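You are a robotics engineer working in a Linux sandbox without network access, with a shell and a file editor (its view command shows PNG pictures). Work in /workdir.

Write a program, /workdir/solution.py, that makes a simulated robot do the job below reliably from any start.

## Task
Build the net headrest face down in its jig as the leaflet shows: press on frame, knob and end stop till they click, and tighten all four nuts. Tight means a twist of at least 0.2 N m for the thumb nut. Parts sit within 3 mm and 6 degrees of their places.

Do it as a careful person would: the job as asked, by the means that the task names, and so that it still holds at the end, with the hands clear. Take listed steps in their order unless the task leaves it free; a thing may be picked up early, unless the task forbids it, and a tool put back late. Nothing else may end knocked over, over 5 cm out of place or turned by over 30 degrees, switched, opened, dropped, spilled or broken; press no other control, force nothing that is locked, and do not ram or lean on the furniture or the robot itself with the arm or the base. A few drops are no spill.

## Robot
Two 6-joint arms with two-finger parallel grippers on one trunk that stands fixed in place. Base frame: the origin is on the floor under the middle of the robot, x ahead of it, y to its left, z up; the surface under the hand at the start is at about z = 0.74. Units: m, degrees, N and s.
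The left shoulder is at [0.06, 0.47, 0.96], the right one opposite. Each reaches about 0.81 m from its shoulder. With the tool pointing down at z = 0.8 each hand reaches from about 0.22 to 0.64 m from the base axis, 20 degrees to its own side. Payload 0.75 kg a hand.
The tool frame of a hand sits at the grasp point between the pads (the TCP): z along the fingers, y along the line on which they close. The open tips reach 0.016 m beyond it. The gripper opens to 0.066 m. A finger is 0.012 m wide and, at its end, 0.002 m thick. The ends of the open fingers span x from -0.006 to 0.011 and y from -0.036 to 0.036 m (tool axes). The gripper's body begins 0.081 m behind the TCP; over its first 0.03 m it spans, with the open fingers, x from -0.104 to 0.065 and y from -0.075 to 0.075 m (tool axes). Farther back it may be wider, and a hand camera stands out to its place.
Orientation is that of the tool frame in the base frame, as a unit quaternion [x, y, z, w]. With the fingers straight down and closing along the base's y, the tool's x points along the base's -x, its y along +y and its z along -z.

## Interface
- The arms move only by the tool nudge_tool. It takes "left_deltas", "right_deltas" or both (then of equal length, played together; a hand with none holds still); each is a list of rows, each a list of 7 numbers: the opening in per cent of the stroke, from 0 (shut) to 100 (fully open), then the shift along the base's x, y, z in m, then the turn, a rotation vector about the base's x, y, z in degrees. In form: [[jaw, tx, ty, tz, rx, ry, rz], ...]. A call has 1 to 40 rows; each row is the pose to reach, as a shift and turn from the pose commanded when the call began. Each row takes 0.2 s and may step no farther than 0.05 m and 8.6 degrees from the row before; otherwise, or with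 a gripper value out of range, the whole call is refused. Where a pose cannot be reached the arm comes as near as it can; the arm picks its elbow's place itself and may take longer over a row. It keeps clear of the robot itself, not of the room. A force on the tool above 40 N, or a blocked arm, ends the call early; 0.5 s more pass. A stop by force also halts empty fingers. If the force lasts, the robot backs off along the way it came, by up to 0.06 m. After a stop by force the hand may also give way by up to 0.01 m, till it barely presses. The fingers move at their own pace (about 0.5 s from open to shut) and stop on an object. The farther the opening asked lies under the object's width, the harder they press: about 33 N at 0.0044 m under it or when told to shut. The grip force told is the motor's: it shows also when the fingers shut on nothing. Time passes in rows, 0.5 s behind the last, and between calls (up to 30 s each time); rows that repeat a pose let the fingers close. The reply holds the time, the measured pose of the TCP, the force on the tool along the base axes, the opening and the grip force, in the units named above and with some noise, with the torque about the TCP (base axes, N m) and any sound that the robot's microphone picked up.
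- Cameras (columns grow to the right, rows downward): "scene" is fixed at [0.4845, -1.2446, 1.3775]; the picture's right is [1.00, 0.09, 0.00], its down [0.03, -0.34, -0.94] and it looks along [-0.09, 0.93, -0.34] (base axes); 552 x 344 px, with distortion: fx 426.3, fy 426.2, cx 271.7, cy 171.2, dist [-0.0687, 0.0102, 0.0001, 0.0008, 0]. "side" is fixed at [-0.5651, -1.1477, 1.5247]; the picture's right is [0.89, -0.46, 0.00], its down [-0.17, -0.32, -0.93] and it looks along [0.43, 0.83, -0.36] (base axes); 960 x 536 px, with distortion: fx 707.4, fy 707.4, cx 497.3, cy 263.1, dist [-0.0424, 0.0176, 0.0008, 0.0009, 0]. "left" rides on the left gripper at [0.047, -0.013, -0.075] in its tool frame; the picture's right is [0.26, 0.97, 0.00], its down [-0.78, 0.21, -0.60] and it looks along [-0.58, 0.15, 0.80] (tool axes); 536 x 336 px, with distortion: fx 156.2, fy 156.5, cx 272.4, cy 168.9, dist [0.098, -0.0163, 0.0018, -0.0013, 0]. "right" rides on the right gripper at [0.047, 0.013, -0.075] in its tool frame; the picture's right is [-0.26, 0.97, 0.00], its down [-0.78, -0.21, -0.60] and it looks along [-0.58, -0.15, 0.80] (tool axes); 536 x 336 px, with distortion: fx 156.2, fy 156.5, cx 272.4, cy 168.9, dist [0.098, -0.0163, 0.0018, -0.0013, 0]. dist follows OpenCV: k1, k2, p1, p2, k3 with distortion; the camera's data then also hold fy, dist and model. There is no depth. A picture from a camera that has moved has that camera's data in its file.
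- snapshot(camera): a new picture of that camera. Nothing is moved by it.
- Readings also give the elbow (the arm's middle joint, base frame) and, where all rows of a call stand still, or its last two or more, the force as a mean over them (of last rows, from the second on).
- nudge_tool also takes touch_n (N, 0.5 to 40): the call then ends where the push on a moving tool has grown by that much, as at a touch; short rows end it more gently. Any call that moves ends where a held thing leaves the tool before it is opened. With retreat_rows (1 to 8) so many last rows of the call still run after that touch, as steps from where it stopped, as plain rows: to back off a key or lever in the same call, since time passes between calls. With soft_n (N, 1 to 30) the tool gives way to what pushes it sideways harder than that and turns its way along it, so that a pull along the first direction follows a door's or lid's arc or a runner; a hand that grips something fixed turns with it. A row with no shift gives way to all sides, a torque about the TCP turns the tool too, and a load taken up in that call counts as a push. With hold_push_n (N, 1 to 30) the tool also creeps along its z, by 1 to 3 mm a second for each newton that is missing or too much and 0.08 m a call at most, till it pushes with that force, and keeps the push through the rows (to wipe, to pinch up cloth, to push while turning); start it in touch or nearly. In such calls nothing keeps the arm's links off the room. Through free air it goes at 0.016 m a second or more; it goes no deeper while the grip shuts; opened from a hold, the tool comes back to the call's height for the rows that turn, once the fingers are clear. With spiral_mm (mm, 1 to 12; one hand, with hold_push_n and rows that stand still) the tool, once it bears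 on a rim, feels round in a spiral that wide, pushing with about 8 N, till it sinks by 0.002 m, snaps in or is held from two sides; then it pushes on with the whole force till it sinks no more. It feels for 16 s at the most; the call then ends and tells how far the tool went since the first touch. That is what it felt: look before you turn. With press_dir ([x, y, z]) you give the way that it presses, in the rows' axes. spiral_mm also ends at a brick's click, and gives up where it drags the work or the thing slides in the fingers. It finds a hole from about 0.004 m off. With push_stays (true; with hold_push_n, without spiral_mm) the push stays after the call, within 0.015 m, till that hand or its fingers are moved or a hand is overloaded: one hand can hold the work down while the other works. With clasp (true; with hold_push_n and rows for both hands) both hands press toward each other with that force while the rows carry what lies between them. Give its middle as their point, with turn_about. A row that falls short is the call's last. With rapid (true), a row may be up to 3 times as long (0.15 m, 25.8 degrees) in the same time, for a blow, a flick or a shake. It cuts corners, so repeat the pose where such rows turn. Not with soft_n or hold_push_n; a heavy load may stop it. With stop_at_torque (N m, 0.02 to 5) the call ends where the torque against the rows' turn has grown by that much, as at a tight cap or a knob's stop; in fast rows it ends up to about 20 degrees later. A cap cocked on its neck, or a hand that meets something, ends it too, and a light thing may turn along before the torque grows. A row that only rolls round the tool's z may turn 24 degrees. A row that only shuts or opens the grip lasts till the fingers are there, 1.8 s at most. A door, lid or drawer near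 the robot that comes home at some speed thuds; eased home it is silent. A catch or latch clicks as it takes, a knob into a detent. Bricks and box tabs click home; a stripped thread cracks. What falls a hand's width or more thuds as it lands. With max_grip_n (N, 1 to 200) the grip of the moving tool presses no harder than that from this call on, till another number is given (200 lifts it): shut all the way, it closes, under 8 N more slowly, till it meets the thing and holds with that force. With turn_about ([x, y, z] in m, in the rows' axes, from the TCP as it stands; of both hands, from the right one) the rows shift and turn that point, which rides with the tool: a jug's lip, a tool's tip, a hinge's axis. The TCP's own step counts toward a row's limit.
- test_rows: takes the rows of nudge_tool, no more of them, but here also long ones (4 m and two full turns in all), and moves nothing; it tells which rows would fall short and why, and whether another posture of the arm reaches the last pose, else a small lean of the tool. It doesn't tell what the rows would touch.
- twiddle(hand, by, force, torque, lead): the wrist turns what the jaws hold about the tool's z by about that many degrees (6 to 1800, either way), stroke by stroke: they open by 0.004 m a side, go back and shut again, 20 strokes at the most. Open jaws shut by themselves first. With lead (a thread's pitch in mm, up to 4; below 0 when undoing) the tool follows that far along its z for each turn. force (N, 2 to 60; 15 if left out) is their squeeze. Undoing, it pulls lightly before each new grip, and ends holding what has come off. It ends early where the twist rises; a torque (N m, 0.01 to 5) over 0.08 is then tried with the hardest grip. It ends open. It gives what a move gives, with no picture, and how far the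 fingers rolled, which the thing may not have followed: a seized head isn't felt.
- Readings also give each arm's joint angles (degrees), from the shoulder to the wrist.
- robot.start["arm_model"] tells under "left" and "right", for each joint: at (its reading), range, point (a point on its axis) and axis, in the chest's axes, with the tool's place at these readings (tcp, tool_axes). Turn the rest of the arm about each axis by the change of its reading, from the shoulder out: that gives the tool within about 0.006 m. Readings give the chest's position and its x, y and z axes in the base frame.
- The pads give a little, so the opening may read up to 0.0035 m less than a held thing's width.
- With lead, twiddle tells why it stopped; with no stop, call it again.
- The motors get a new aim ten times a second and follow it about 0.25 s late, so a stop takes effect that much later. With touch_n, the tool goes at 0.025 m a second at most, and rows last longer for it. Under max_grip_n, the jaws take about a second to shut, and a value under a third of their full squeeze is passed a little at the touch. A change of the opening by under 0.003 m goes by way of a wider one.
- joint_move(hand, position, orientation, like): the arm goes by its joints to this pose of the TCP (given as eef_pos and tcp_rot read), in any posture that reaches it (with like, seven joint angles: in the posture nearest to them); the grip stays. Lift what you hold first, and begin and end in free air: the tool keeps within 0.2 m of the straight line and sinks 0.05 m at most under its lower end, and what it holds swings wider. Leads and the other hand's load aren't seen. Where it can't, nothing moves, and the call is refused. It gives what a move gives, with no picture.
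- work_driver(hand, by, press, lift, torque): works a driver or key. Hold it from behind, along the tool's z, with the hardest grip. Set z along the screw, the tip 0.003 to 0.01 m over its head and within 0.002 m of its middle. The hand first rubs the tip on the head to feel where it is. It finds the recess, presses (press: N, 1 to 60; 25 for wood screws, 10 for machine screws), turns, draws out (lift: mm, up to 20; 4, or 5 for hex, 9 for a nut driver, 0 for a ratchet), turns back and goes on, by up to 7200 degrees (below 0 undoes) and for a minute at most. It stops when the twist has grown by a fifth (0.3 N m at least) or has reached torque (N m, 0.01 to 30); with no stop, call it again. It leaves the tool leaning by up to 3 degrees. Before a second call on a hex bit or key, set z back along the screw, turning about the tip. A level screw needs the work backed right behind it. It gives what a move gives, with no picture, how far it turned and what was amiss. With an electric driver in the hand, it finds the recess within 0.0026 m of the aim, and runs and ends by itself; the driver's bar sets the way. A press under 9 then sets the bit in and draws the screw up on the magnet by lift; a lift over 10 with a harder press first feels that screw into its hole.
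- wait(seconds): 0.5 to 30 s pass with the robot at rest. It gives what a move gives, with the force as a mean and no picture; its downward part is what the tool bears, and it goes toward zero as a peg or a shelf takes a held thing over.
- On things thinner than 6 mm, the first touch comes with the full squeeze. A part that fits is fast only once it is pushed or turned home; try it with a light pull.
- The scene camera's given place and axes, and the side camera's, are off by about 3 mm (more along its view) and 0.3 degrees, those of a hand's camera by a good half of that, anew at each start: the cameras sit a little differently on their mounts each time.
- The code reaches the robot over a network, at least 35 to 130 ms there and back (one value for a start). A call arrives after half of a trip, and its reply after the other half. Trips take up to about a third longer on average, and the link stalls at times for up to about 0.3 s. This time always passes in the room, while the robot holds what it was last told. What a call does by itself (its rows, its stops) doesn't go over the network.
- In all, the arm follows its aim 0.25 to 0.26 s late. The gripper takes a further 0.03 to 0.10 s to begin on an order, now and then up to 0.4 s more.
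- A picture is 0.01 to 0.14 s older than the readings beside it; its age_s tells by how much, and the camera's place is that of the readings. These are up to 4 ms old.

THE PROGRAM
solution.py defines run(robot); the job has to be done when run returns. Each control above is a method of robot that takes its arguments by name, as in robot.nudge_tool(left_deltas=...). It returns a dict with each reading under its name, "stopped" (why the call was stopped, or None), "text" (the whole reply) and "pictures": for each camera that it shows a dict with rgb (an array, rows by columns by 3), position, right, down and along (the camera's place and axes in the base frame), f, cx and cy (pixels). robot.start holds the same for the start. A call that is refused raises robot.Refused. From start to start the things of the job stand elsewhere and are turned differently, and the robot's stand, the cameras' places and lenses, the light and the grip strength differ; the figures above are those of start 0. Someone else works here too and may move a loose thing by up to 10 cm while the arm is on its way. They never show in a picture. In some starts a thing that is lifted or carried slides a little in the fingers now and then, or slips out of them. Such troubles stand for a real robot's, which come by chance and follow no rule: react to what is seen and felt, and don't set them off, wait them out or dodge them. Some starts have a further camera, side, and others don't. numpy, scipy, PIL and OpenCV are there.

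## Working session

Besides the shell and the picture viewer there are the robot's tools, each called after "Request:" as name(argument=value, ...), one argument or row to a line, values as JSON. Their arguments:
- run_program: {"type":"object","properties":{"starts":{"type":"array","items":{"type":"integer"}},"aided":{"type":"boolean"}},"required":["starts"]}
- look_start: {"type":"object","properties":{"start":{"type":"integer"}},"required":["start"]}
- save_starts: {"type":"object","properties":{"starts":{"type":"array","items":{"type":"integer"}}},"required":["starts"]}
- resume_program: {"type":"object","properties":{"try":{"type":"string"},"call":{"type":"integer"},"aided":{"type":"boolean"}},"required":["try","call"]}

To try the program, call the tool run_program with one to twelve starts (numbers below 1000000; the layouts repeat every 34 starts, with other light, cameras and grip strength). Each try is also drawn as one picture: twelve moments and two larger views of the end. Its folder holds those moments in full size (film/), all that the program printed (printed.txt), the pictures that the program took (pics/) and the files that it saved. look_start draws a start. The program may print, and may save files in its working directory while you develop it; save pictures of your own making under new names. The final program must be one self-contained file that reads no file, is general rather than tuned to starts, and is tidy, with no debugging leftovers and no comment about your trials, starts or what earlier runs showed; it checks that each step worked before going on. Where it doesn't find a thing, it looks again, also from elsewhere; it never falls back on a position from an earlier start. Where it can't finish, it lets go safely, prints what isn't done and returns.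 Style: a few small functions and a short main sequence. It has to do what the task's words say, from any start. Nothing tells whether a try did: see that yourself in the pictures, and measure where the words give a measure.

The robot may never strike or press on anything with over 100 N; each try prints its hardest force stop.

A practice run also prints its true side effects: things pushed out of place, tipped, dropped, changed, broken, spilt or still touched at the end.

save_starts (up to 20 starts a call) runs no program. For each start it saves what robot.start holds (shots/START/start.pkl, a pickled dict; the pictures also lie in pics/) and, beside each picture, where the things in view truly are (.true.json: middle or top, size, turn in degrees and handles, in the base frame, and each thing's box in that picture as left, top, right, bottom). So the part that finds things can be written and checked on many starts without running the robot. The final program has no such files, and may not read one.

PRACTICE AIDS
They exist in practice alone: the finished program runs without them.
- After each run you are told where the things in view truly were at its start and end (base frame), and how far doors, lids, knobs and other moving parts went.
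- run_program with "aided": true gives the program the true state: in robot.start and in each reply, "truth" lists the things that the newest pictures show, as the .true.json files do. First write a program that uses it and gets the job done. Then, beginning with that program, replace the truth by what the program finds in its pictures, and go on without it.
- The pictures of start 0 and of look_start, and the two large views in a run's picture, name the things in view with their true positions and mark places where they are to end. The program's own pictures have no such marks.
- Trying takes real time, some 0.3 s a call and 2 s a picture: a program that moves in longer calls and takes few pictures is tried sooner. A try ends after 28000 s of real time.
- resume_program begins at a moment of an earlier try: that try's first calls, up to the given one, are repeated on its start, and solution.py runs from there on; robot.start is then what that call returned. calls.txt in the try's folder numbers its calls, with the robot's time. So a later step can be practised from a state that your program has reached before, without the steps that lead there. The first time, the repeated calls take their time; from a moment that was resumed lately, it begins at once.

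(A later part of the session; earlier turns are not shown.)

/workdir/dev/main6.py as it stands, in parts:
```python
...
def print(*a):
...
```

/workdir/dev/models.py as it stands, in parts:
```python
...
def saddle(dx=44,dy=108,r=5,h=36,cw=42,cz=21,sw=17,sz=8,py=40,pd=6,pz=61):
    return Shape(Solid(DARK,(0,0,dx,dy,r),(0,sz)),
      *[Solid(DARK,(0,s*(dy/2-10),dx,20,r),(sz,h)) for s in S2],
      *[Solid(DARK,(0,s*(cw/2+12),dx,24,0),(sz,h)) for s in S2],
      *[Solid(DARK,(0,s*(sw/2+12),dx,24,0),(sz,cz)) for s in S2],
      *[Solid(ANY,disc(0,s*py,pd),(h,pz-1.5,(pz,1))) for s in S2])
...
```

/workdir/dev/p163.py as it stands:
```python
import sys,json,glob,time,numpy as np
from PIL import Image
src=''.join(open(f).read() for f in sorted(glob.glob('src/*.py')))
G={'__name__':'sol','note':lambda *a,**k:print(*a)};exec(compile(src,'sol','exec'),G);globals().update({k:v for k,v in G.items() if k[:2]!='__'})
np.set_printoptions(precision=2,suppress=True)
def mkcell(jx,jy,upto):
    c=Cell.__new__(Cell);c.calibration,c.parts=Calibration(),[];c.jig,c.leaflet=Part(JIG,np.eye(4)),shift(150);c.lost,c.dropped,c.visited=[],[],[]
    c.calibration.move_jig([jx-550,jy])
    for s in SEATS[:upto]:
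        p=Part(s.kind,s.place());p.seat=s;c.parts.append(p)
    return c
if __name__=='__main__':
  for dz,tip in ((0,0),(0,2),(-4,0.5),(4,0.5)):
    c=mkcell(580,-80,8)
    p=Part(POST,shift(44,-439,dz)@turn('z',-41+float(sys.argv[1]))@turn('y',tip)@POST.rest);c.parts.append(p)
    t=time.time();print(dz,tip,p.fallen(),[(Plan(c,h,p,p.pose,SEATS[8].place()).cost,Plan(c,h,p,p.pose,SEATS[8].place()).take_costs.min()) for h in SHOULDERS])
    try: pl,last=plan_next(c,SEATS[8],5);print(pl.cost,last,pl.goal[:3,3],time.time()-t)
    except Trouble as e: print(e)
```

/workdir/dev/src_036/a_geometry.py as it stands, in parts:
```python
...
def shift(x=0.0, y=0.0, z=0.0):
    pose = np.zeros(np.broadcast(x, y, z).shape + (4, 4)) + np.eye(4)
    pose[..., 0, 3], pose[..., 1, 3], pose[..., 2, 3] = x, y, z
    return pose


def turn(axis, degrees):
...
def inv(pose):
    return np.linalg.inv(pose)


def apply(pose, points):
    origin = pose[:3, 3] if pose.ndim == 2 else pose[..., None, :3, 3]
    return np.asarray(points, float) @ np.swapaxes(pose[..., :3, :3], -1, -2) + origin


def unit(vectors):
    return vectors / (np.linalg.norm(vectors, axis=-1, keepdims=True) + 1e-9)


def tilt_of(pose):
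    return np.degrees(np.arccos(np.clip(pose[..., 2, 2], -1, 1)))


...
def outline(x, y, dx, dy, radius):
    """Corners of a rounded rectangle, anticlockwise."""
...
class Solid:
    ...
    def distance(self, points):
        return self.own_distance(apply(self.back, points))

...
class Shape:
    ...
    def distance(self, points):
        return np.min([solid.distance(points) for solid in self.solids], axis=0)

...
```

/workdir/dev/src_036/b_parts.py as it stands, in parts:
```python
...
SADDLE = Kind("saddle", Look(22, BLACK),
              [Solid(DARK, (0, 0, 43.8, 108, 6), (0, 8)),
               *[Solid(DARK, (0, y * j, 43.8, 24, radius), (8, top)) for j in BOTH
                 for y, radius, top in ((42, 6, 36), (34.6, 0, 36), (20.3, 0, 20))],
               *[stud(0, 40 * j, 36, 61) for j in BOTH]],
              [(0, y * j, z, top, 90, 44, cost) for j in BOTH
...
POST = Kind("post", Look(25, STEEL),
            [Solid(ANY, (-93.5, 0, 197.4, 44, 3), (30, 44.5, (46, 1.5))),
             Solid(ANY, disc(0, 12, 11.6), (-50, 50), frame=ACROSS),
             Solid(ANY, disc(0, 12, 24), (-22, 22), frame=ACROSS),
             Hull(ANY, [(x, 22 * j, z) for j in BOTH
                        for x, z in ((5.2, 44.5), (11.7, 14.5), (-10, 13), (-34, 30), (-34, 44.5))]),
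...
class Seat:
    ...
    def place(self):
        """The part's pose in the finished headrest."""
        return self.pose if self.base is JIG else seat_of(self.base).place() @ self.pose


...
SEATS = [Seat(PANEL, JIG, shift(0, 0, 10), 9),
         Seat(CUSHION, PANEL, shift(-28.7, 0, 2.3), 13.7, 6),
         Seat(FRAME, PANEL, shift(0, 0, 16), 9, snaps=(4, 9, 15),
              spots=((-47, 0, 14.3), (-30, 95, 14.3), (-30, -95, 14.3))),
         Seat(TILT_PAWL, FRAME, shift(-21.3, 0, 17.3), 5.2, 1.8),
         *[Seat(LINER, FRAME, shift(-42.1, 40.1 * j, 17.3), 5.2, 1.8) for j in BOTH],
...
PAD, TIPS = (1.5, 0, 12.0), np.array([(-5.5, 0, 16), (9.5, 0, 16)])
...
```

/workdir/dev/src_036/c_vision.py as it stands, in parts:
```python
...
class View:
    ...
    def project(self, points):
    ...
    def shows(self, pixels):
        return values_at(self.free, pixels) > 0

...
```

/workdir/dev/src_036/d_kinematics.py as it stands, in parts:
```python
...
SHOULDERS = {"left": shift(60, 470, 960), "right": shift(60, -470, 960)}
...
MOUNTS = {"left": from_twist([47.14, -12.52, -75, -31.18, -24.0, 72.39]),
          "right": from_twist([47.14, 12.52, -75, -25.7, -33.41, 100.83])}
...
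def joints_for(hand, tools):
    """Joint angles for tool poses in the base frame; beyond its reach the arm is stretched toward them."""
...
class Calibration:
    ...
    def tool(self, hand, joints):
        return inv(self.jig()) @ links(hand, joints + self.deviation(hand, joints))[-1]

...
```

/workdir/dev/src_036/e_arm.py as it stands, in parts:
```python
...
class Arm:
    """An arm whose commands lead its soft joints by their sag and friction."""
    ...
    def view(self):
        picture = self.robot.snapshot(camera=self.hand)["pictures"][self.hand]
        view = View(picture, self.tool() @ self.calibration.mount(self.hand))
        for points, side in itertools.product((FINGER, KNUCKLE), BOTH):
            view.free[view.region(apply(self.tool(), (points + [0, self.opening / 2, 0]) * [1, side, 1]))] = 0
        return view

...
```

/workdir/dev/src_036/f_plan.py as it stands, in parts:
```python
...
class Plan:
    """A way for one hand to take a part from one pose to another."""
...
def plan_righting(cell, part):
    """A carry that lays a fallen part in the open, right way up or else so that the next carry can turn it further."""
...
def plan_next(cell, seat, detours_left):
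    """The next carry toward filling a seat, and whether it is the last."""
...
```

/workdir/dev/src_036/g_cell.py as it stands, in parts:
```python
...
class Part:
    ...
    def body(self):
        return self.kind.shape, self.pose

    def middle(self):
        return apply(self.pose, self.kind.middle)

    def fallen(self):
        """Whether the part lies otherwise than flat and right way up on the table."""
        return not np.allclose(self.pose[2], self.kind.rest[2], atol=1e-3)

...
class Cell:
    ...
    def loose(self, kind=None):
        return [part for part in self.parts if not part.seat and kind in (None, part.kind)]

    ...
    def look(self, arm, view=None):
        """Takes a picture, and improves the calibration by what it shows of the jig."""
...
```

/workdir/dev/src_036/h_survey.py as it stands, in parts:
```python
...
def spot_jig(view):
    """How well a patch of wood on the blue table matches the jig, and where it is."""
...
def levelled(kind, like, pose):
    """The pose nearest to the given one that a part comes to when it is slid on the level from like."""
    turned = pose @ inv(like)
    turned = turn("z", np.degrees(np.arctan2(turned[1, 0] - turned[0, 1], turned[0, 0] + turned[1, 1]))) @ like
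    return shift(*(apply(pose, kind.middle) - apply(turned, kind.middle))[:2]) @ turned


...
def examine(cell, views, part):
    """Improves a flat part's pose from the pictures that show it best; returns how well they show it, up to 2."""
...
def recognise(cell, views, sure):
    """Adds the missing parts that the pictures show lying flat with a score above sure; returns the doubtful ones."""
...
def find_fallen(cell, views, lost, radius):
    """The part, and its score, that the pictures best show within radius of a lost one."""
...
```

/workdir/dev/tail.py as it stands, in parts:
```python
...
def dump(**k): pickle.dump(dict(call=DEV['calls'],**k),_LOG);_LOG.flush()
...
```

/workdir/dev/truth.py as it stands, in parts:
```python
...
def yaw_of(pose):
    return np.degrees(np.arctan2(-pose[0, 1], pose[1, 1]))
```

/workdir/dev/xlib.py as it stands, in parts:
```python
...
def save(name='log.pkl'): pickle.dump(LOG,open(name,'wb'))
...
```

View /workdir/runs/036_start163/film/11_1290s.png

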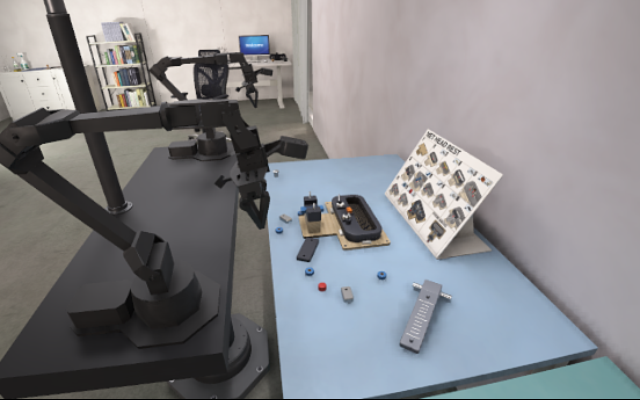

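```bash
cd /workdir/dev; cat > rp.py <<'P'
from p163 import *
import pickle,os
class Rob:
    def snapshot(s,camera): return dict(pictures={camera:s.pic})
def load(c,f,opening=4):
    hand=f.split('_')[-1][:-4];d=json.load(open(f[:-4]+'.json'));d['rgb']=np.array(Image.open(f).convert('RGB'))
    cam=shift(*np.array(d['position'])*1e3);R=np.array([d['right'],d['down'],d['along']]).T;u,_,v=np.linalg.svd(R);cam[:3,:3]=u@v
    a=Arm.__new__(Arm);a.robot=Rob();a.robot.pic=d;a.hand=hand;a.calibration=c.calibration;a.held=None;a.opening=opening
    a.joints=joints_for(hand,cam@inv(MOUNTS[hand]));return a
def files(run,lo,hi): return [f for f in sorted(glob.glob(f'/workdir/runs/{run}/pics/*.png'),key=lambda f:int(os.path.basename(f).split('_')[0])) if lo<=int(os.path.basename(f).split('_')[0])<=hi and f.split('_')[-1][:-4] in SHOULDERS]
def calib(run,jx,jy,upto,hi=84):
    c=mkcell(jx,jy,0);fn=f'/tmp/cal_{run}.pkl'
    if os.path.exists(fn): c.calibration.__dict__.update(pickle.load(open(fn,'rb')))
    else:
        for f in files(run,5,hi):
            a=load(c,f);v=a.view()
            if not any(s[0]==a.hand for s in c.calibration.sightings): v.pose=shift(*-spot_jig(v)[1])@v.pose
            c.look(a,v)
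        pickle.dump(c.calibration.__dict__,open(fn,'wb'))
    print('sightings',len(c.calibration.sightings),c.calibration.values[:3])
    c.parts=mkcell(jx,jy,upto).parts;return c
def views(c,run,lo,hi): return [c.look(load(c,f)) for f in files(run,lo,hi)]
def draw(V,parts,out,cols=3):
    ims=[]
    for v in V:
        im=v.rgb.astype(np.uint8).copy()
        for p,col in zip(parts,[(255,0,0),(0,255,0),(255,255,0),(255,0,255)]*9):
            for x,y in v.project(v.outline(*p.body(),[])[:,:3]): cv2.circle(im,(int(x),int(y)),0,col,-1)
        ims.append(im)
    while len(ims)%cols: ims.append(ims[0]*0)
    Image.fromarray(np.vstack([np.hstack(ims[i:i+cols]) for i in range(0,len(ims),cols)])).save(out)
P
cat > r163.py <<'P'
from rp import *
run='036_start163';c=calib(run,580,-80,8)
A=views(c,run,519,524);B=views(c,run,526,530)
lost=Part(POST,shift(44,-439,30)@turn('z',49)@POST.rest)
p,s=find_fallen(c,A,lost,160);print(s,p.pose)
q,s=find_fallen(c,B,p,30);print(s,q.pose)
draw(A+B,[p,q],'/tmp/r163.png')
P
time python r163.py; ls ../runs/036_start167/pics/*.png | sed 's/.*pics\///;s/.png//' | sort -n | awk -F_ '$1>470 && $1<620' | tr '\n' ' '
```

```text
sightings 26 [581.27 -89.24  -0.56]
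fallen post 9:1.35-0.00 8:0.11-0.00 170:0.39-0.26 176:0.43-0.26 [  43.9  -438.85    9.88]
1.353249262646838 [[   0.65   -0.76   -0.09  104.68]
 [   0.75    0.65   -0.12 -368.27]
 [   0.15    0.01    0.99   -3.36]
 [   0.      0.      0.      1.  ]]
fallen post 9:1.43-0.00 7:0.28-0.00 168:-0.03-0.26 160:0.41-0.26 [  43.99 -438.56   10.34]
1.4326964600597476 [[   0.64   -0.76   -0.09  104.43]
 [   0.75    0.65   -0.12 -367.62]
 [   0.16    0.01    0.99   -2.32]
 [   0.      0.      0.      1.  ]]
472_right 476_right 478_right 481_left 484_right 486_right 488_right 493_right 499_right 501_right 504_left 507_right 510_right 512_right 514_right 516_right 518_right 520_right 522_right 525_left 527_left 529_left 533_right 535_right 538_left 540_left 543_right 545_right 547_right 550_right 552_right 554_right 556_right 558_right 560_right 562_right 564_right 566_right 568_right 571_left 573_left 575_left 579_left 582_right 585_left 588_right 590_right 592_right 594_right 596_right 599_right 601_right 603_right 605_right 607_right 609_right 611_right 614_left 616_left 618_left 
real	0m16.539s
user	0m22.864s
sys	0m0.634s
```

View /tmp/r163.png

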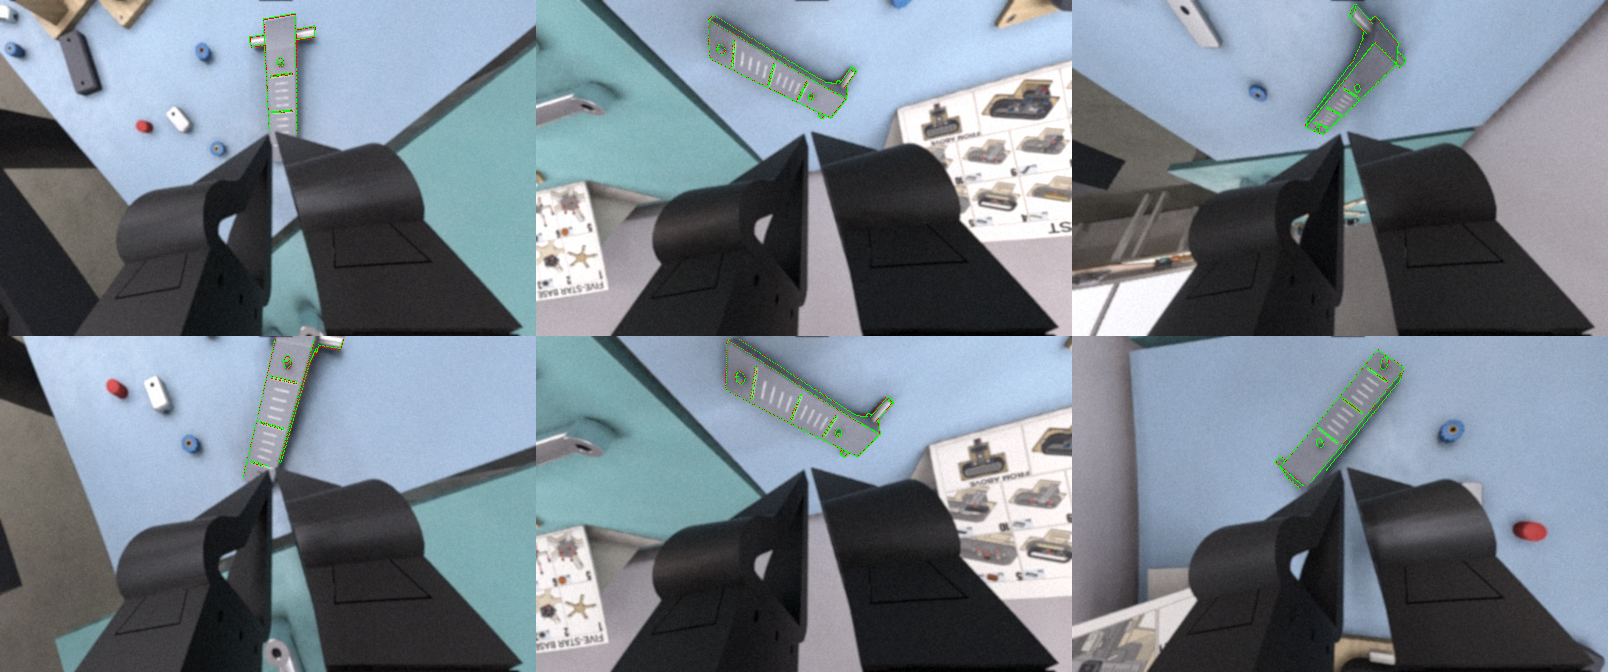

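```bash
cd /workdir/dev; cat > r163b.py <<'P'
from rp import *
run='036_start163';c=calib(run,580,-80,8)
print(c.calibration.values)
B=views(c,run,526,530)
q=Part(POST,shift(44,-438.6,-2.4)@turn('z',49.5)@turn('y',0.1)@POST.rest)
for p in (q,Part(POST,levelled(POST,POST.rest,q.pose))):
    c.parts=c.parts[:8]
    if not p.fallen(): print('examine',examine(c,B,p),p.middle(),yaw_of(p.pose))
    c.parts.append(p)
    P=[Plan(c,h,p,p.pose,SEATS[8].place()) for h in SHOULDERS]
    print(p.fallen(),[(x.cost,x.take_costs.min(),x.put_costs.min()) for x in P])
    try: pl,last=plan_next(c,SEATS[8],5);print(pl.cost,last,pl.goal[:3,3])
    except Trouble as e: print(e)
P
python r163b.py; cd ../runs/036_start163/pics; python - <<'P'
from PIL import Image, ImageDraw
import glob
def sheet(names,out,cols=4):
    ims=[Image.open(glob.glob(f'{n}_*.png')[0]).convert('RGB') for n in names]
    w,h=ims[0].size
    S=Image.new('RGB',(w*cols,h*((len(ims)+cols-1)//cols)))
    for i,(im,n) in enumerate(zip(ims,names)):
        ImageDraw.Draw(im).text((5,5),str(n),fill=(255,0,0));S.paste(im,(i%cols*w,i//cols*h))
    S.resize((S.width*3//4,S.height*3//4)).save(out)
sheet([532,540,542,548,557,559,564,572,574,580,588,590],'/tmp/s163b.png')
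import os;os.chdir('../../036_start167/pics')
sheet([484,486,488,493,499,501,504,507,510,512,514,516],'/tmp/s167.png')
P
```

```text
sightings 26 [581.27 -89.24  -0.56]
[581.27 -89.24  -0.56  -0.67   0.07  -0.07  -0.99  -2.87  -2.28   0.
  -0.01   0.02   0.14   0.04  -0.    -0.3    0.62  -2.    -0.27  -0.06
  -0.05   0.84   0.34  -0.38  -4.8    0.76  -0.75   0.    -0.     0.06
   0.28   0.06  -0.    -1.19   0.38   1.03  -0.03   0.03   0.05]
True [(np.float64(inf), np.float64(inf), np.float64(5.181923729182378)), (np.float64(0.0773294508404167), np.float64(0.006146560000000036), np.float64(0.07111111111111111))]
0.012440778526234635 False [ 103.45 -388.64    0.12]Traceback (most recent call last):
  File "/workdir/dev/r163b.py", line 8, in <module>
    if not p.fallen(): print('examine',examine(c,B,p),p.middle(),yaw_of(p.pose))
                                                                 ^^^^^^
NameError: name 'yaw_of' is not defined
```

View /tmp/s163b.png

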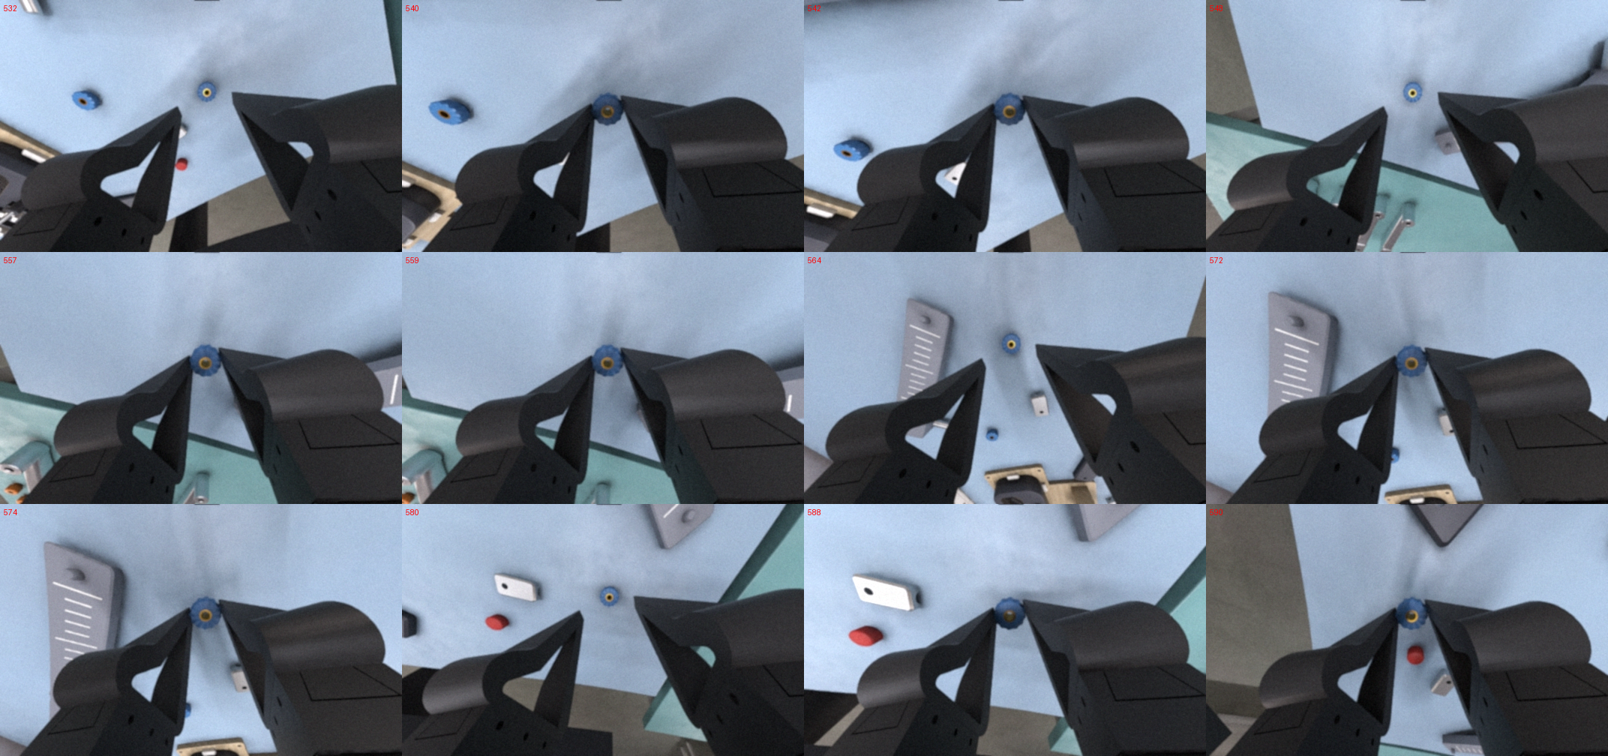

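View /tmp/s167.png

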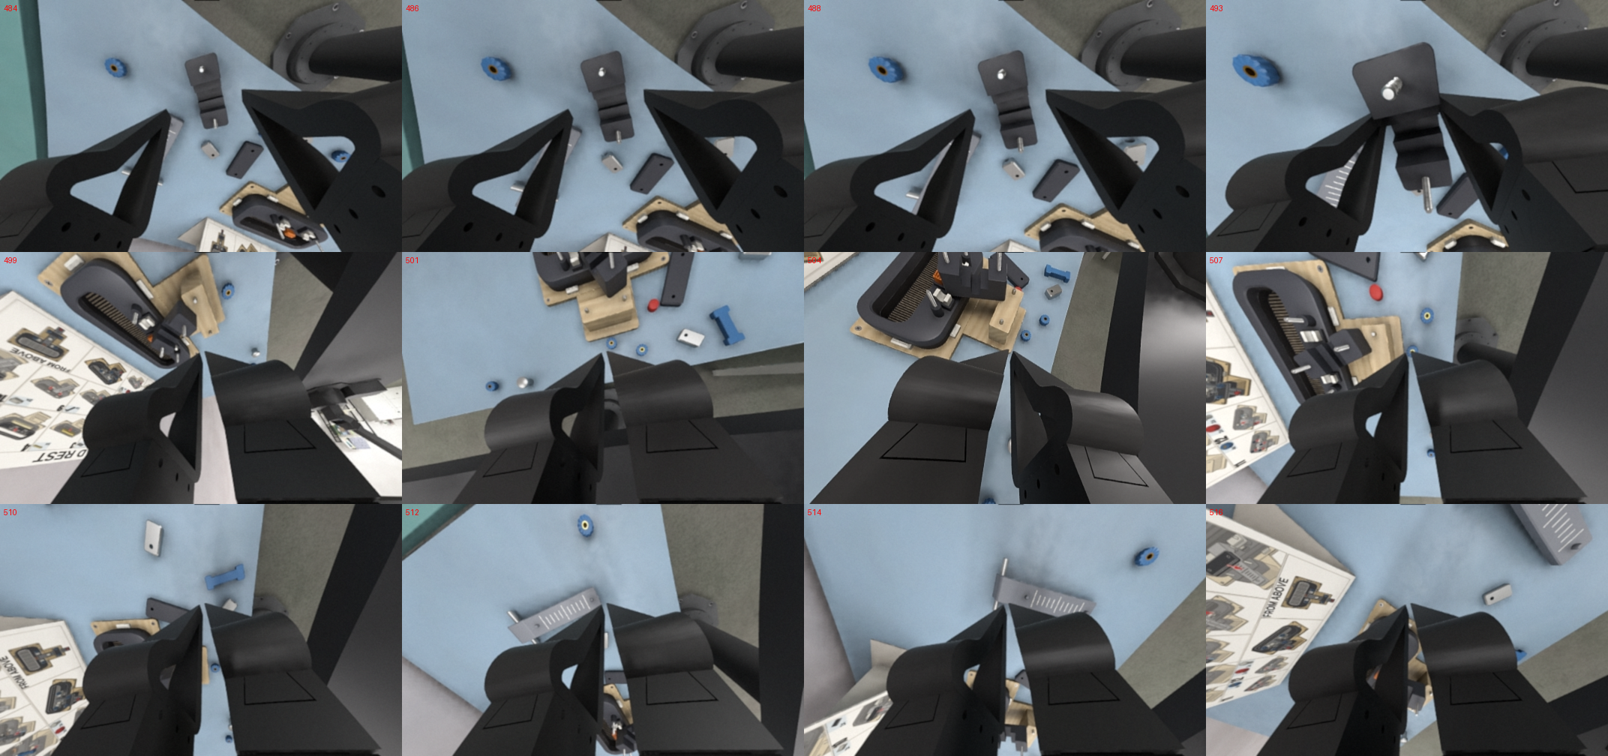

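```bash
cd /workdir/dev; sed -i "s/^np.set_printoptions/G['yaw_of']=yaw_of=lambda p:np.degrees(np.arctan2(p[1,0],p[0,0]))\nnp.set_printoptions/" p163.py; cat > r167.py <<'P'
from rp import *
run='036_start167';c=calib(run,581,-179,6)
V=[]
for f in files(run,499,700):
    a=load(c,f);v=a.view();t=np.array([-82,-11,70.]);px=v.project(t);d=np.linalg.norm(v.pose[:3,3]-t)
    if d<330 and v.shows(v.project(t+np.array([[0,0,0],[50,0,0],[-50,0,0],[0,30,0],[0,-30,0]]))).all(): V.append(c.look(a,v));print(f[-14:],px,d,v.pose[:3,3])
    if len(V)==6: break
lost=Part(SADDLE,shift(-70,0,40))
R=[]
for W in (V[:3],V[3:]):
    p,s=find_fallen(c,W,lost,160);print(s,p.middle());q,s=find_fallen(c,W,p,30);print(s,q.middle(),tilt_of(q.pose));R.append(q)
draw(V,R,'/tmp/r167.png')
pickle.dump([r.pose for r in R],open('/tmp/saddle.pkl','wb'))
for q in R:
    c.parts=c.parts[:6]+[q];pl=plan_righting(c,q);print(pl and (pl.cost,pl.hand))
P
python r163b.py > /tmp/o1 & python r167.py; wait; cat /tmp/o1
```

```text
sightings 21 [ 577.82 -177.63   -0.15]
/499_right.png [229.9  105.97] 278.8163172723982 [-189.8  -150.94  285.6 ]
s/504_left.png [228.43  35.47] 292.53289713759796 [-177.08  194.58  255.13]
/507_right.png [172.66 135.57] 247.65532006823133 [-222.81  -46.78  270.45]
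/545_right.png [151.84  59.19] 302.63283007609914 [-257.54 -165.3   262.26]
/594_right.png [376.75 100.71] 299.7166498564759 [-277.98 -142.26  254.87]
/636_right.png [381.26  95.78] 296.59651847141436 [-271.04 -145.35  254.82]
fallen saddle 76:0.57-0.06 104:0.30-0.10 [-103.76  -20.25   77.99]
0.5689596580913386 [-101.29  -17.55   67.6 ]
fallen saddle 76:0.56-0.06 96:0.44-0.09 [-100.1   -16.66   65.22]
0.561197427421731 [-99.92 -16.84  64.82] 75.90379682676995
fallen saddle 3:0.83-0.00 169:0.24-0.17 [-79.65  -8.9   81.86]
0.833525569776324 [-78.8   -8.19  81.  ]
fallen saddle 3:0.83-0.00 169:0.24-0.17 [-79.68  -8.92  81.88]
0.8336014630075639 [-78.8  -8.2  81. ] 3.286634438476645
(np.float64(2.0049995177798126), 'right')
(np.float64(0.0014665892094697344), 'right')
sightings 26 [581.27 -89.24  -0.56]
[581.27 -89.24  -0.56  -0.67   0.07  -0.07  -0.99  -2.87  -2.28   0.
  -0.01   0.02   0.14   0.04  -0.    -0.3    0.62  -2.    -0.27  -0.06
  -0.05   0.84   0.34  -0.38  -4.8    0.76  -0.75   0.    -0.     0.06
   0.28   0.06  -0.    -1.19   0.38   1.03  -0.03   0.03   0.05]
True [(np.float64(inf), np.float64(inf), np.float64(5.181923729182378)), (np.float64(0.0773294508404167), np.float64(0.006146560000000036), np.float64(0.07111111111111111))]
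0.012440778526234635 False [ 103.45 -388.64    0.12]
examine 1.4679134733537633 [  42.97 -438.6    12.85] 49.306480018667564
False [(np.float64(inf), np.float64(inf), np.float64(inf)), (np.float64(0.07262638416911003), np.float64(0.006294218526234598), np.float64(0.07111111111111111))]
0.07262638416911003 True [-42.1   0.   46.2]
```

View /tmp/r167.png

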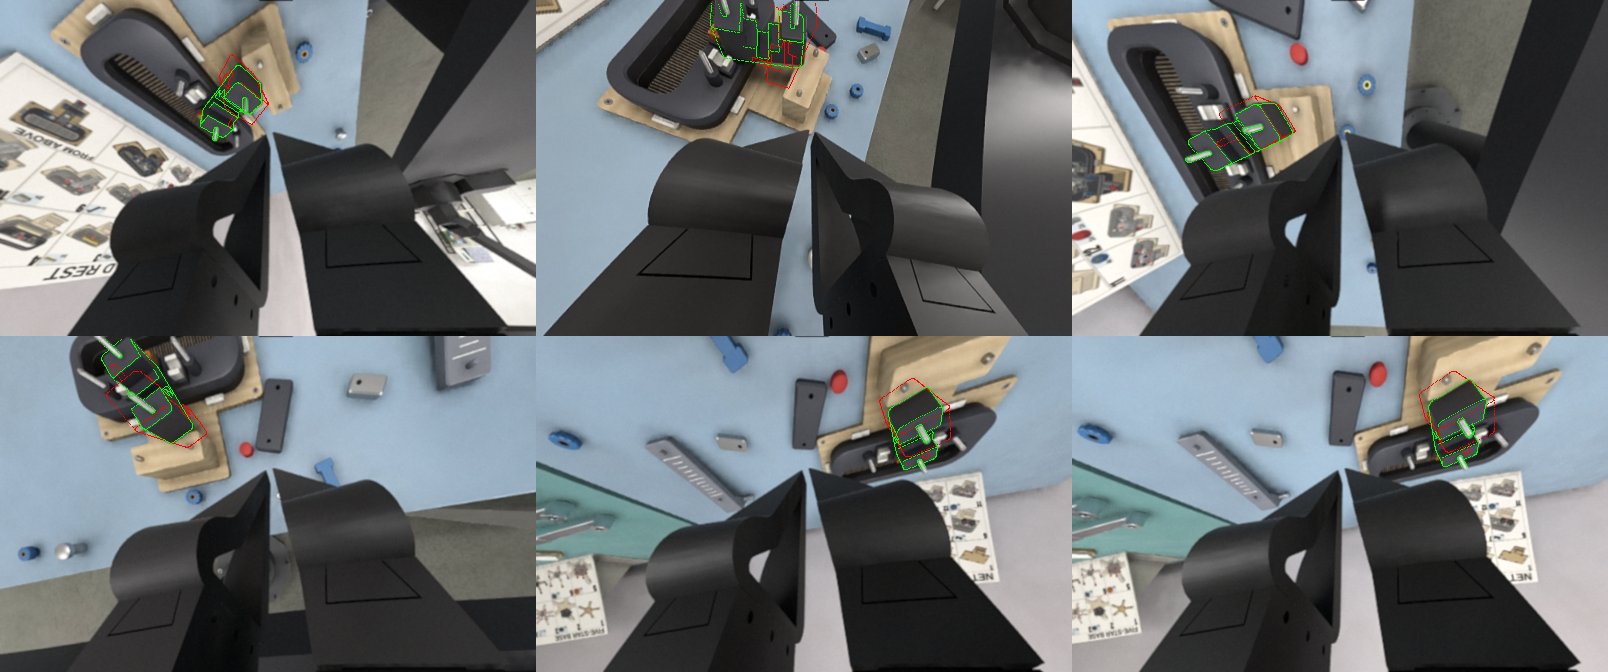

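```bash
cd /workdir/runs/036_start179/pics; python - <<'P'
from PIL import Image, ImageDraw
import glob,numpy as np,json
F=sorted([f for f in glob.glob('*.png') if f[:3]!='000'],key=lambda f:int(f.split('_')[0]))
low=[i for i,f in enumerate(F) if json.load(open(f[:-4]+'.json'))['position'][2]<0.875]
gaps=[(a,b) for a,b in zip(low,low[1:]) if b-a>40];print([(F[a],F[b]) for a,b in gaps],len(F))
a=gaps[0][0];b=gaps[-1][1]
names=F[a:a+8]+F[b-4:b+4]
cols=4;ims=[Image.open(n).convert('RGB') for n in names];w,h=ims[0].size
S=Image.new('RGB',(w*cols,h*((len(ims)+cols-1)//cols)))
for i,(im,n) in enumerate(zip(ims,names)):
    ImageDraw.Draw(im).text((5,5),str(n),fill=(255,0,0));S.paste(im,(i%cols*w,i//cols*h))
S.save('/tmp/s179.png')
P
```

```text
[('019_left.png', '238_left.png'), ('351_left.png', '527_left.png'), ('527_left.png', '848_left.png'), ('848_left.png', '988_left.png'), ('1092_left.png', '1211_left.png'), ('1211_left.png', '1356_left.png'), ('1615_left.png', '1770_left.png')] 793
```

View /tmp/s179.png

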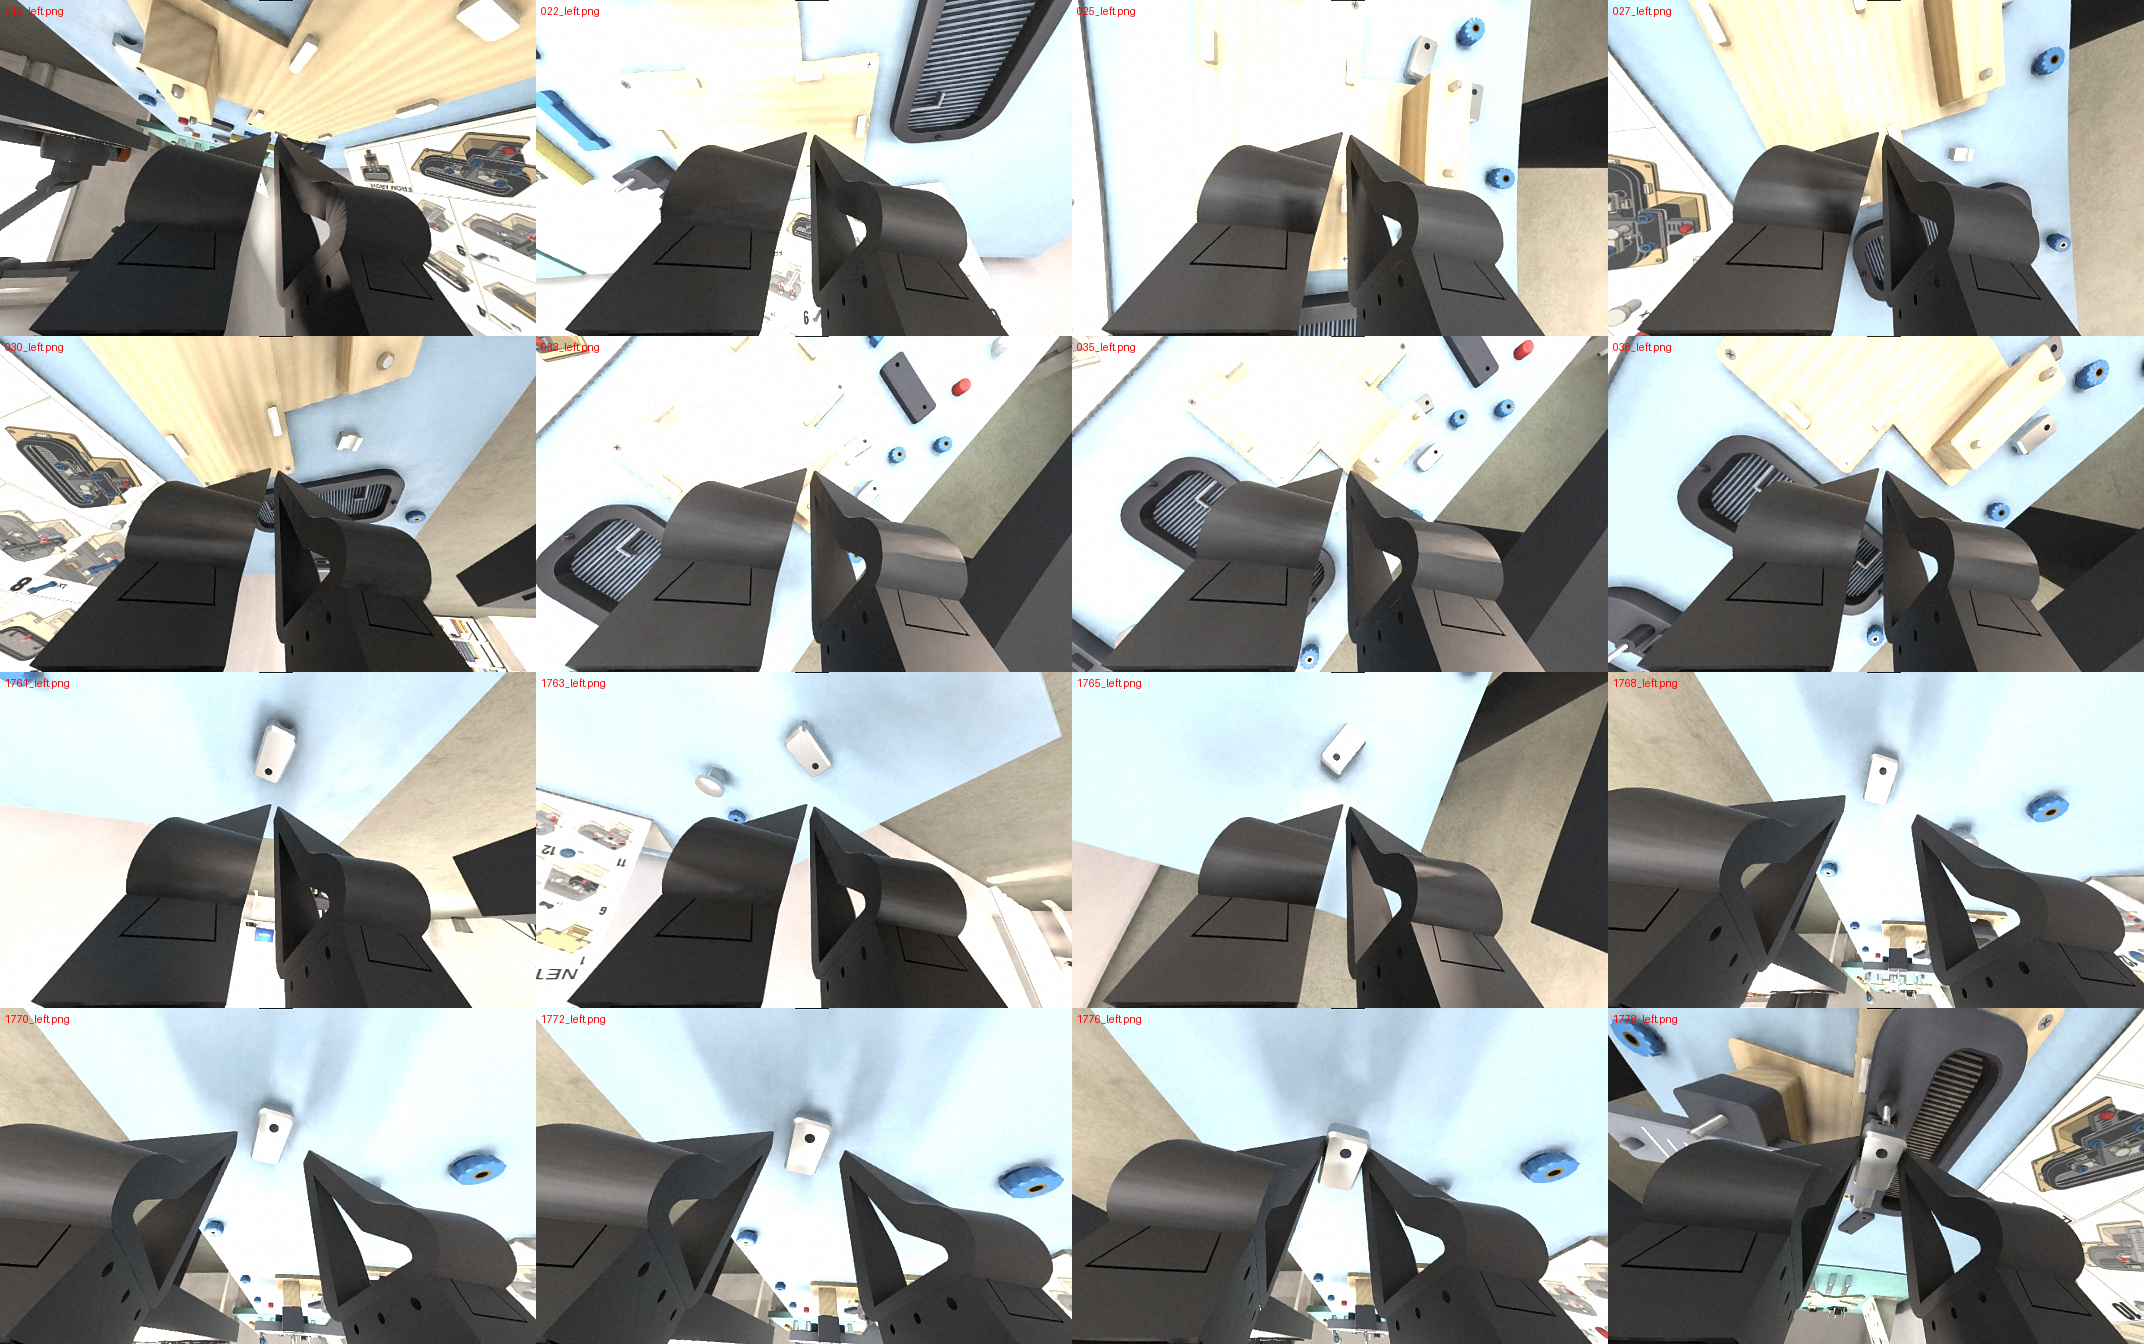

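```bash
cd /workdir/dev; cat > r163c.py <<'P'
from rp import *
run='036_start163';c=calib(run,580,-80,8)
def aimed(V):
    A=0;b=0
    for v in V:
        d=v.pose[:3,:3]@unit(np.array([0,-.55,1]));M=np.eye(3)-np.outer(d,d);A=A+M;b=b+M@v.pose[:3,3]
    return np.linalg.solve(A,b)
A=views(c,run,519,524);B=views(c,run,526,530);print('aimed',aimed(A),aimed(B))
c.dropped=[POST];recognise(c,A+B,1.35);base=list(c.parts)
for dz in (0,-4,-7):
    p=Part(POST,shift(44,-438.6,dz)@turn('z',49.5)@POST.rest);c.parts=base+[p]
    P=[Plan(c,h,p,p.pose,SEATS[8].place()) for h in SHOULDERS]
    print(p.fallen(),[(x.cost,x.take_costs.min(),x.put_costs.min()) for x in P],[(o.kind.name,round(o.distance(*p.body()))) for o in c.loose()])
    try: pl,last=plan_next(c,SEATS[8],5);print(pl.part.kind.name,pl.cost,last,pl.goal[:3,3])
    except Trouble as e: print(e)
for n in (513,536,542,552,559,568,574,584,590):
    a=load(c,files(run,n,n)[0]);t=apply(a.tool(),PAD);print(n,t,POST.shape.distance(apply(inv(p.pose),t*[1,1,0]+[0,0,7]))-13)
c.parts=base;m=aimed(A)/[1,1,.3]
for yaw in (49,30,10):
    lost=Part(POST,shift(*m)@turn('z',yaw)@turn('y',-9)@shift(*-POST.middle));p,s=find_fallen(c,A,lost,160);print(yaw,s,p.middle(),yaw_of(p.pose))
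P
python r163c.py
```

```text
sightings 26 [581.27 -89.24  -0.56]
aimed [  49.97 -410.     19.24] [  35.44 -447.84   26.87]
found clamp 1.6555657348776551 [-112.61 -335.09] -1.4371146218246476
found cover 1.5038976715225094 [-184.21 -125.29] 155.45034772866725
found thumb nut 1.4685739134217313 [  -2.03 -285.26] -0.0756493285757217
found end stop 1.4169781019092846 [-171.15 -296.41] 0.9641173458546649
False [(np.float64(inf), np.float64(inf), np.float64(inf)), (np.float64(0.0742981839872624), np.float64(0.006294218526234598), np.float64(0.07111111111111111))] [('clamp', 118), ('cover', 293), ('thumb nut', 72), ('end stop', 195), ('post', 0)]
post 0.0742981839872624 True [-42.1   0.   46.2]
True [(np.float64(inf), np.float64(inf), np.float64(5.158726328999928)), (np.float64(0.07874379355965902), np.float64(0.006294218526234598), np.float64(0.07111111111111111))] [('clamp', 118), ('cover', 293), ('thumb nut', 72), ('end stop', 195), ('post', 0)]
post 0.012588437052469197 False [-218.99 -390.09    0.12]
True [(np.float64(inf), np.float64(inf), np.float64(5.158726328999928)), (np.float64(0.08354822587524044), np.float64(0.006294218526234598), np.float64(0.07111111111111111))] [('clamp', 118), ('cover', 293), ('thumb nut', 72), ('end stop', 195), ('post', 0)]
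post 0.012588437052469197 False [-218.99 -390.09    0.12]
513 [  50.35 -444.57   48.58] -11.199194825057386
536 [ -93.29 -421.91   26.55] 80.23673386448263
542 [ -98.42 -451.6    28.92] 64.87484023609359
552 [ -97.98 -451.46   24.91] 64.62446495731047
559 [ -96.59 -451.64   29.96] 63.43988237056182
568 [ -97.63 -451.52   24.99] 64.31516831388608
574 [ -98.84 -451.43   28.93] 65.31489191223828
584 [ -97.62 -453.05   24.98] 63.34347489794382
590 [-196.47 -233.21   30.65] 253.24910575466862
fallen post 9:1.35-0.00 8:0.11-0.00 170:0.38-0.26 176:0.43-0.26 [  43.9  -438.85    9.88]
49 1.3531813114401607 [  43.94 -438.87    9.82] 49.182582096445884
fallen post 9:1.35-0.00 8:0.11-0.00 170:0.39-0.26 176:0.43-0.26 [  43.9  -438.85    9.88]
30 1.3531607851407703 [  43.95 -438.88    9.82] 49.185136432525134
fallen post 172:1.23-0.26 174:0.93-0.26 4:0.98-0.00 6:0.50-0.00 [  36.08 -446.35   31.38]
10 0.9776907405842648 [  40.46 -442.16   20.1 ] 48.830512327326105
```

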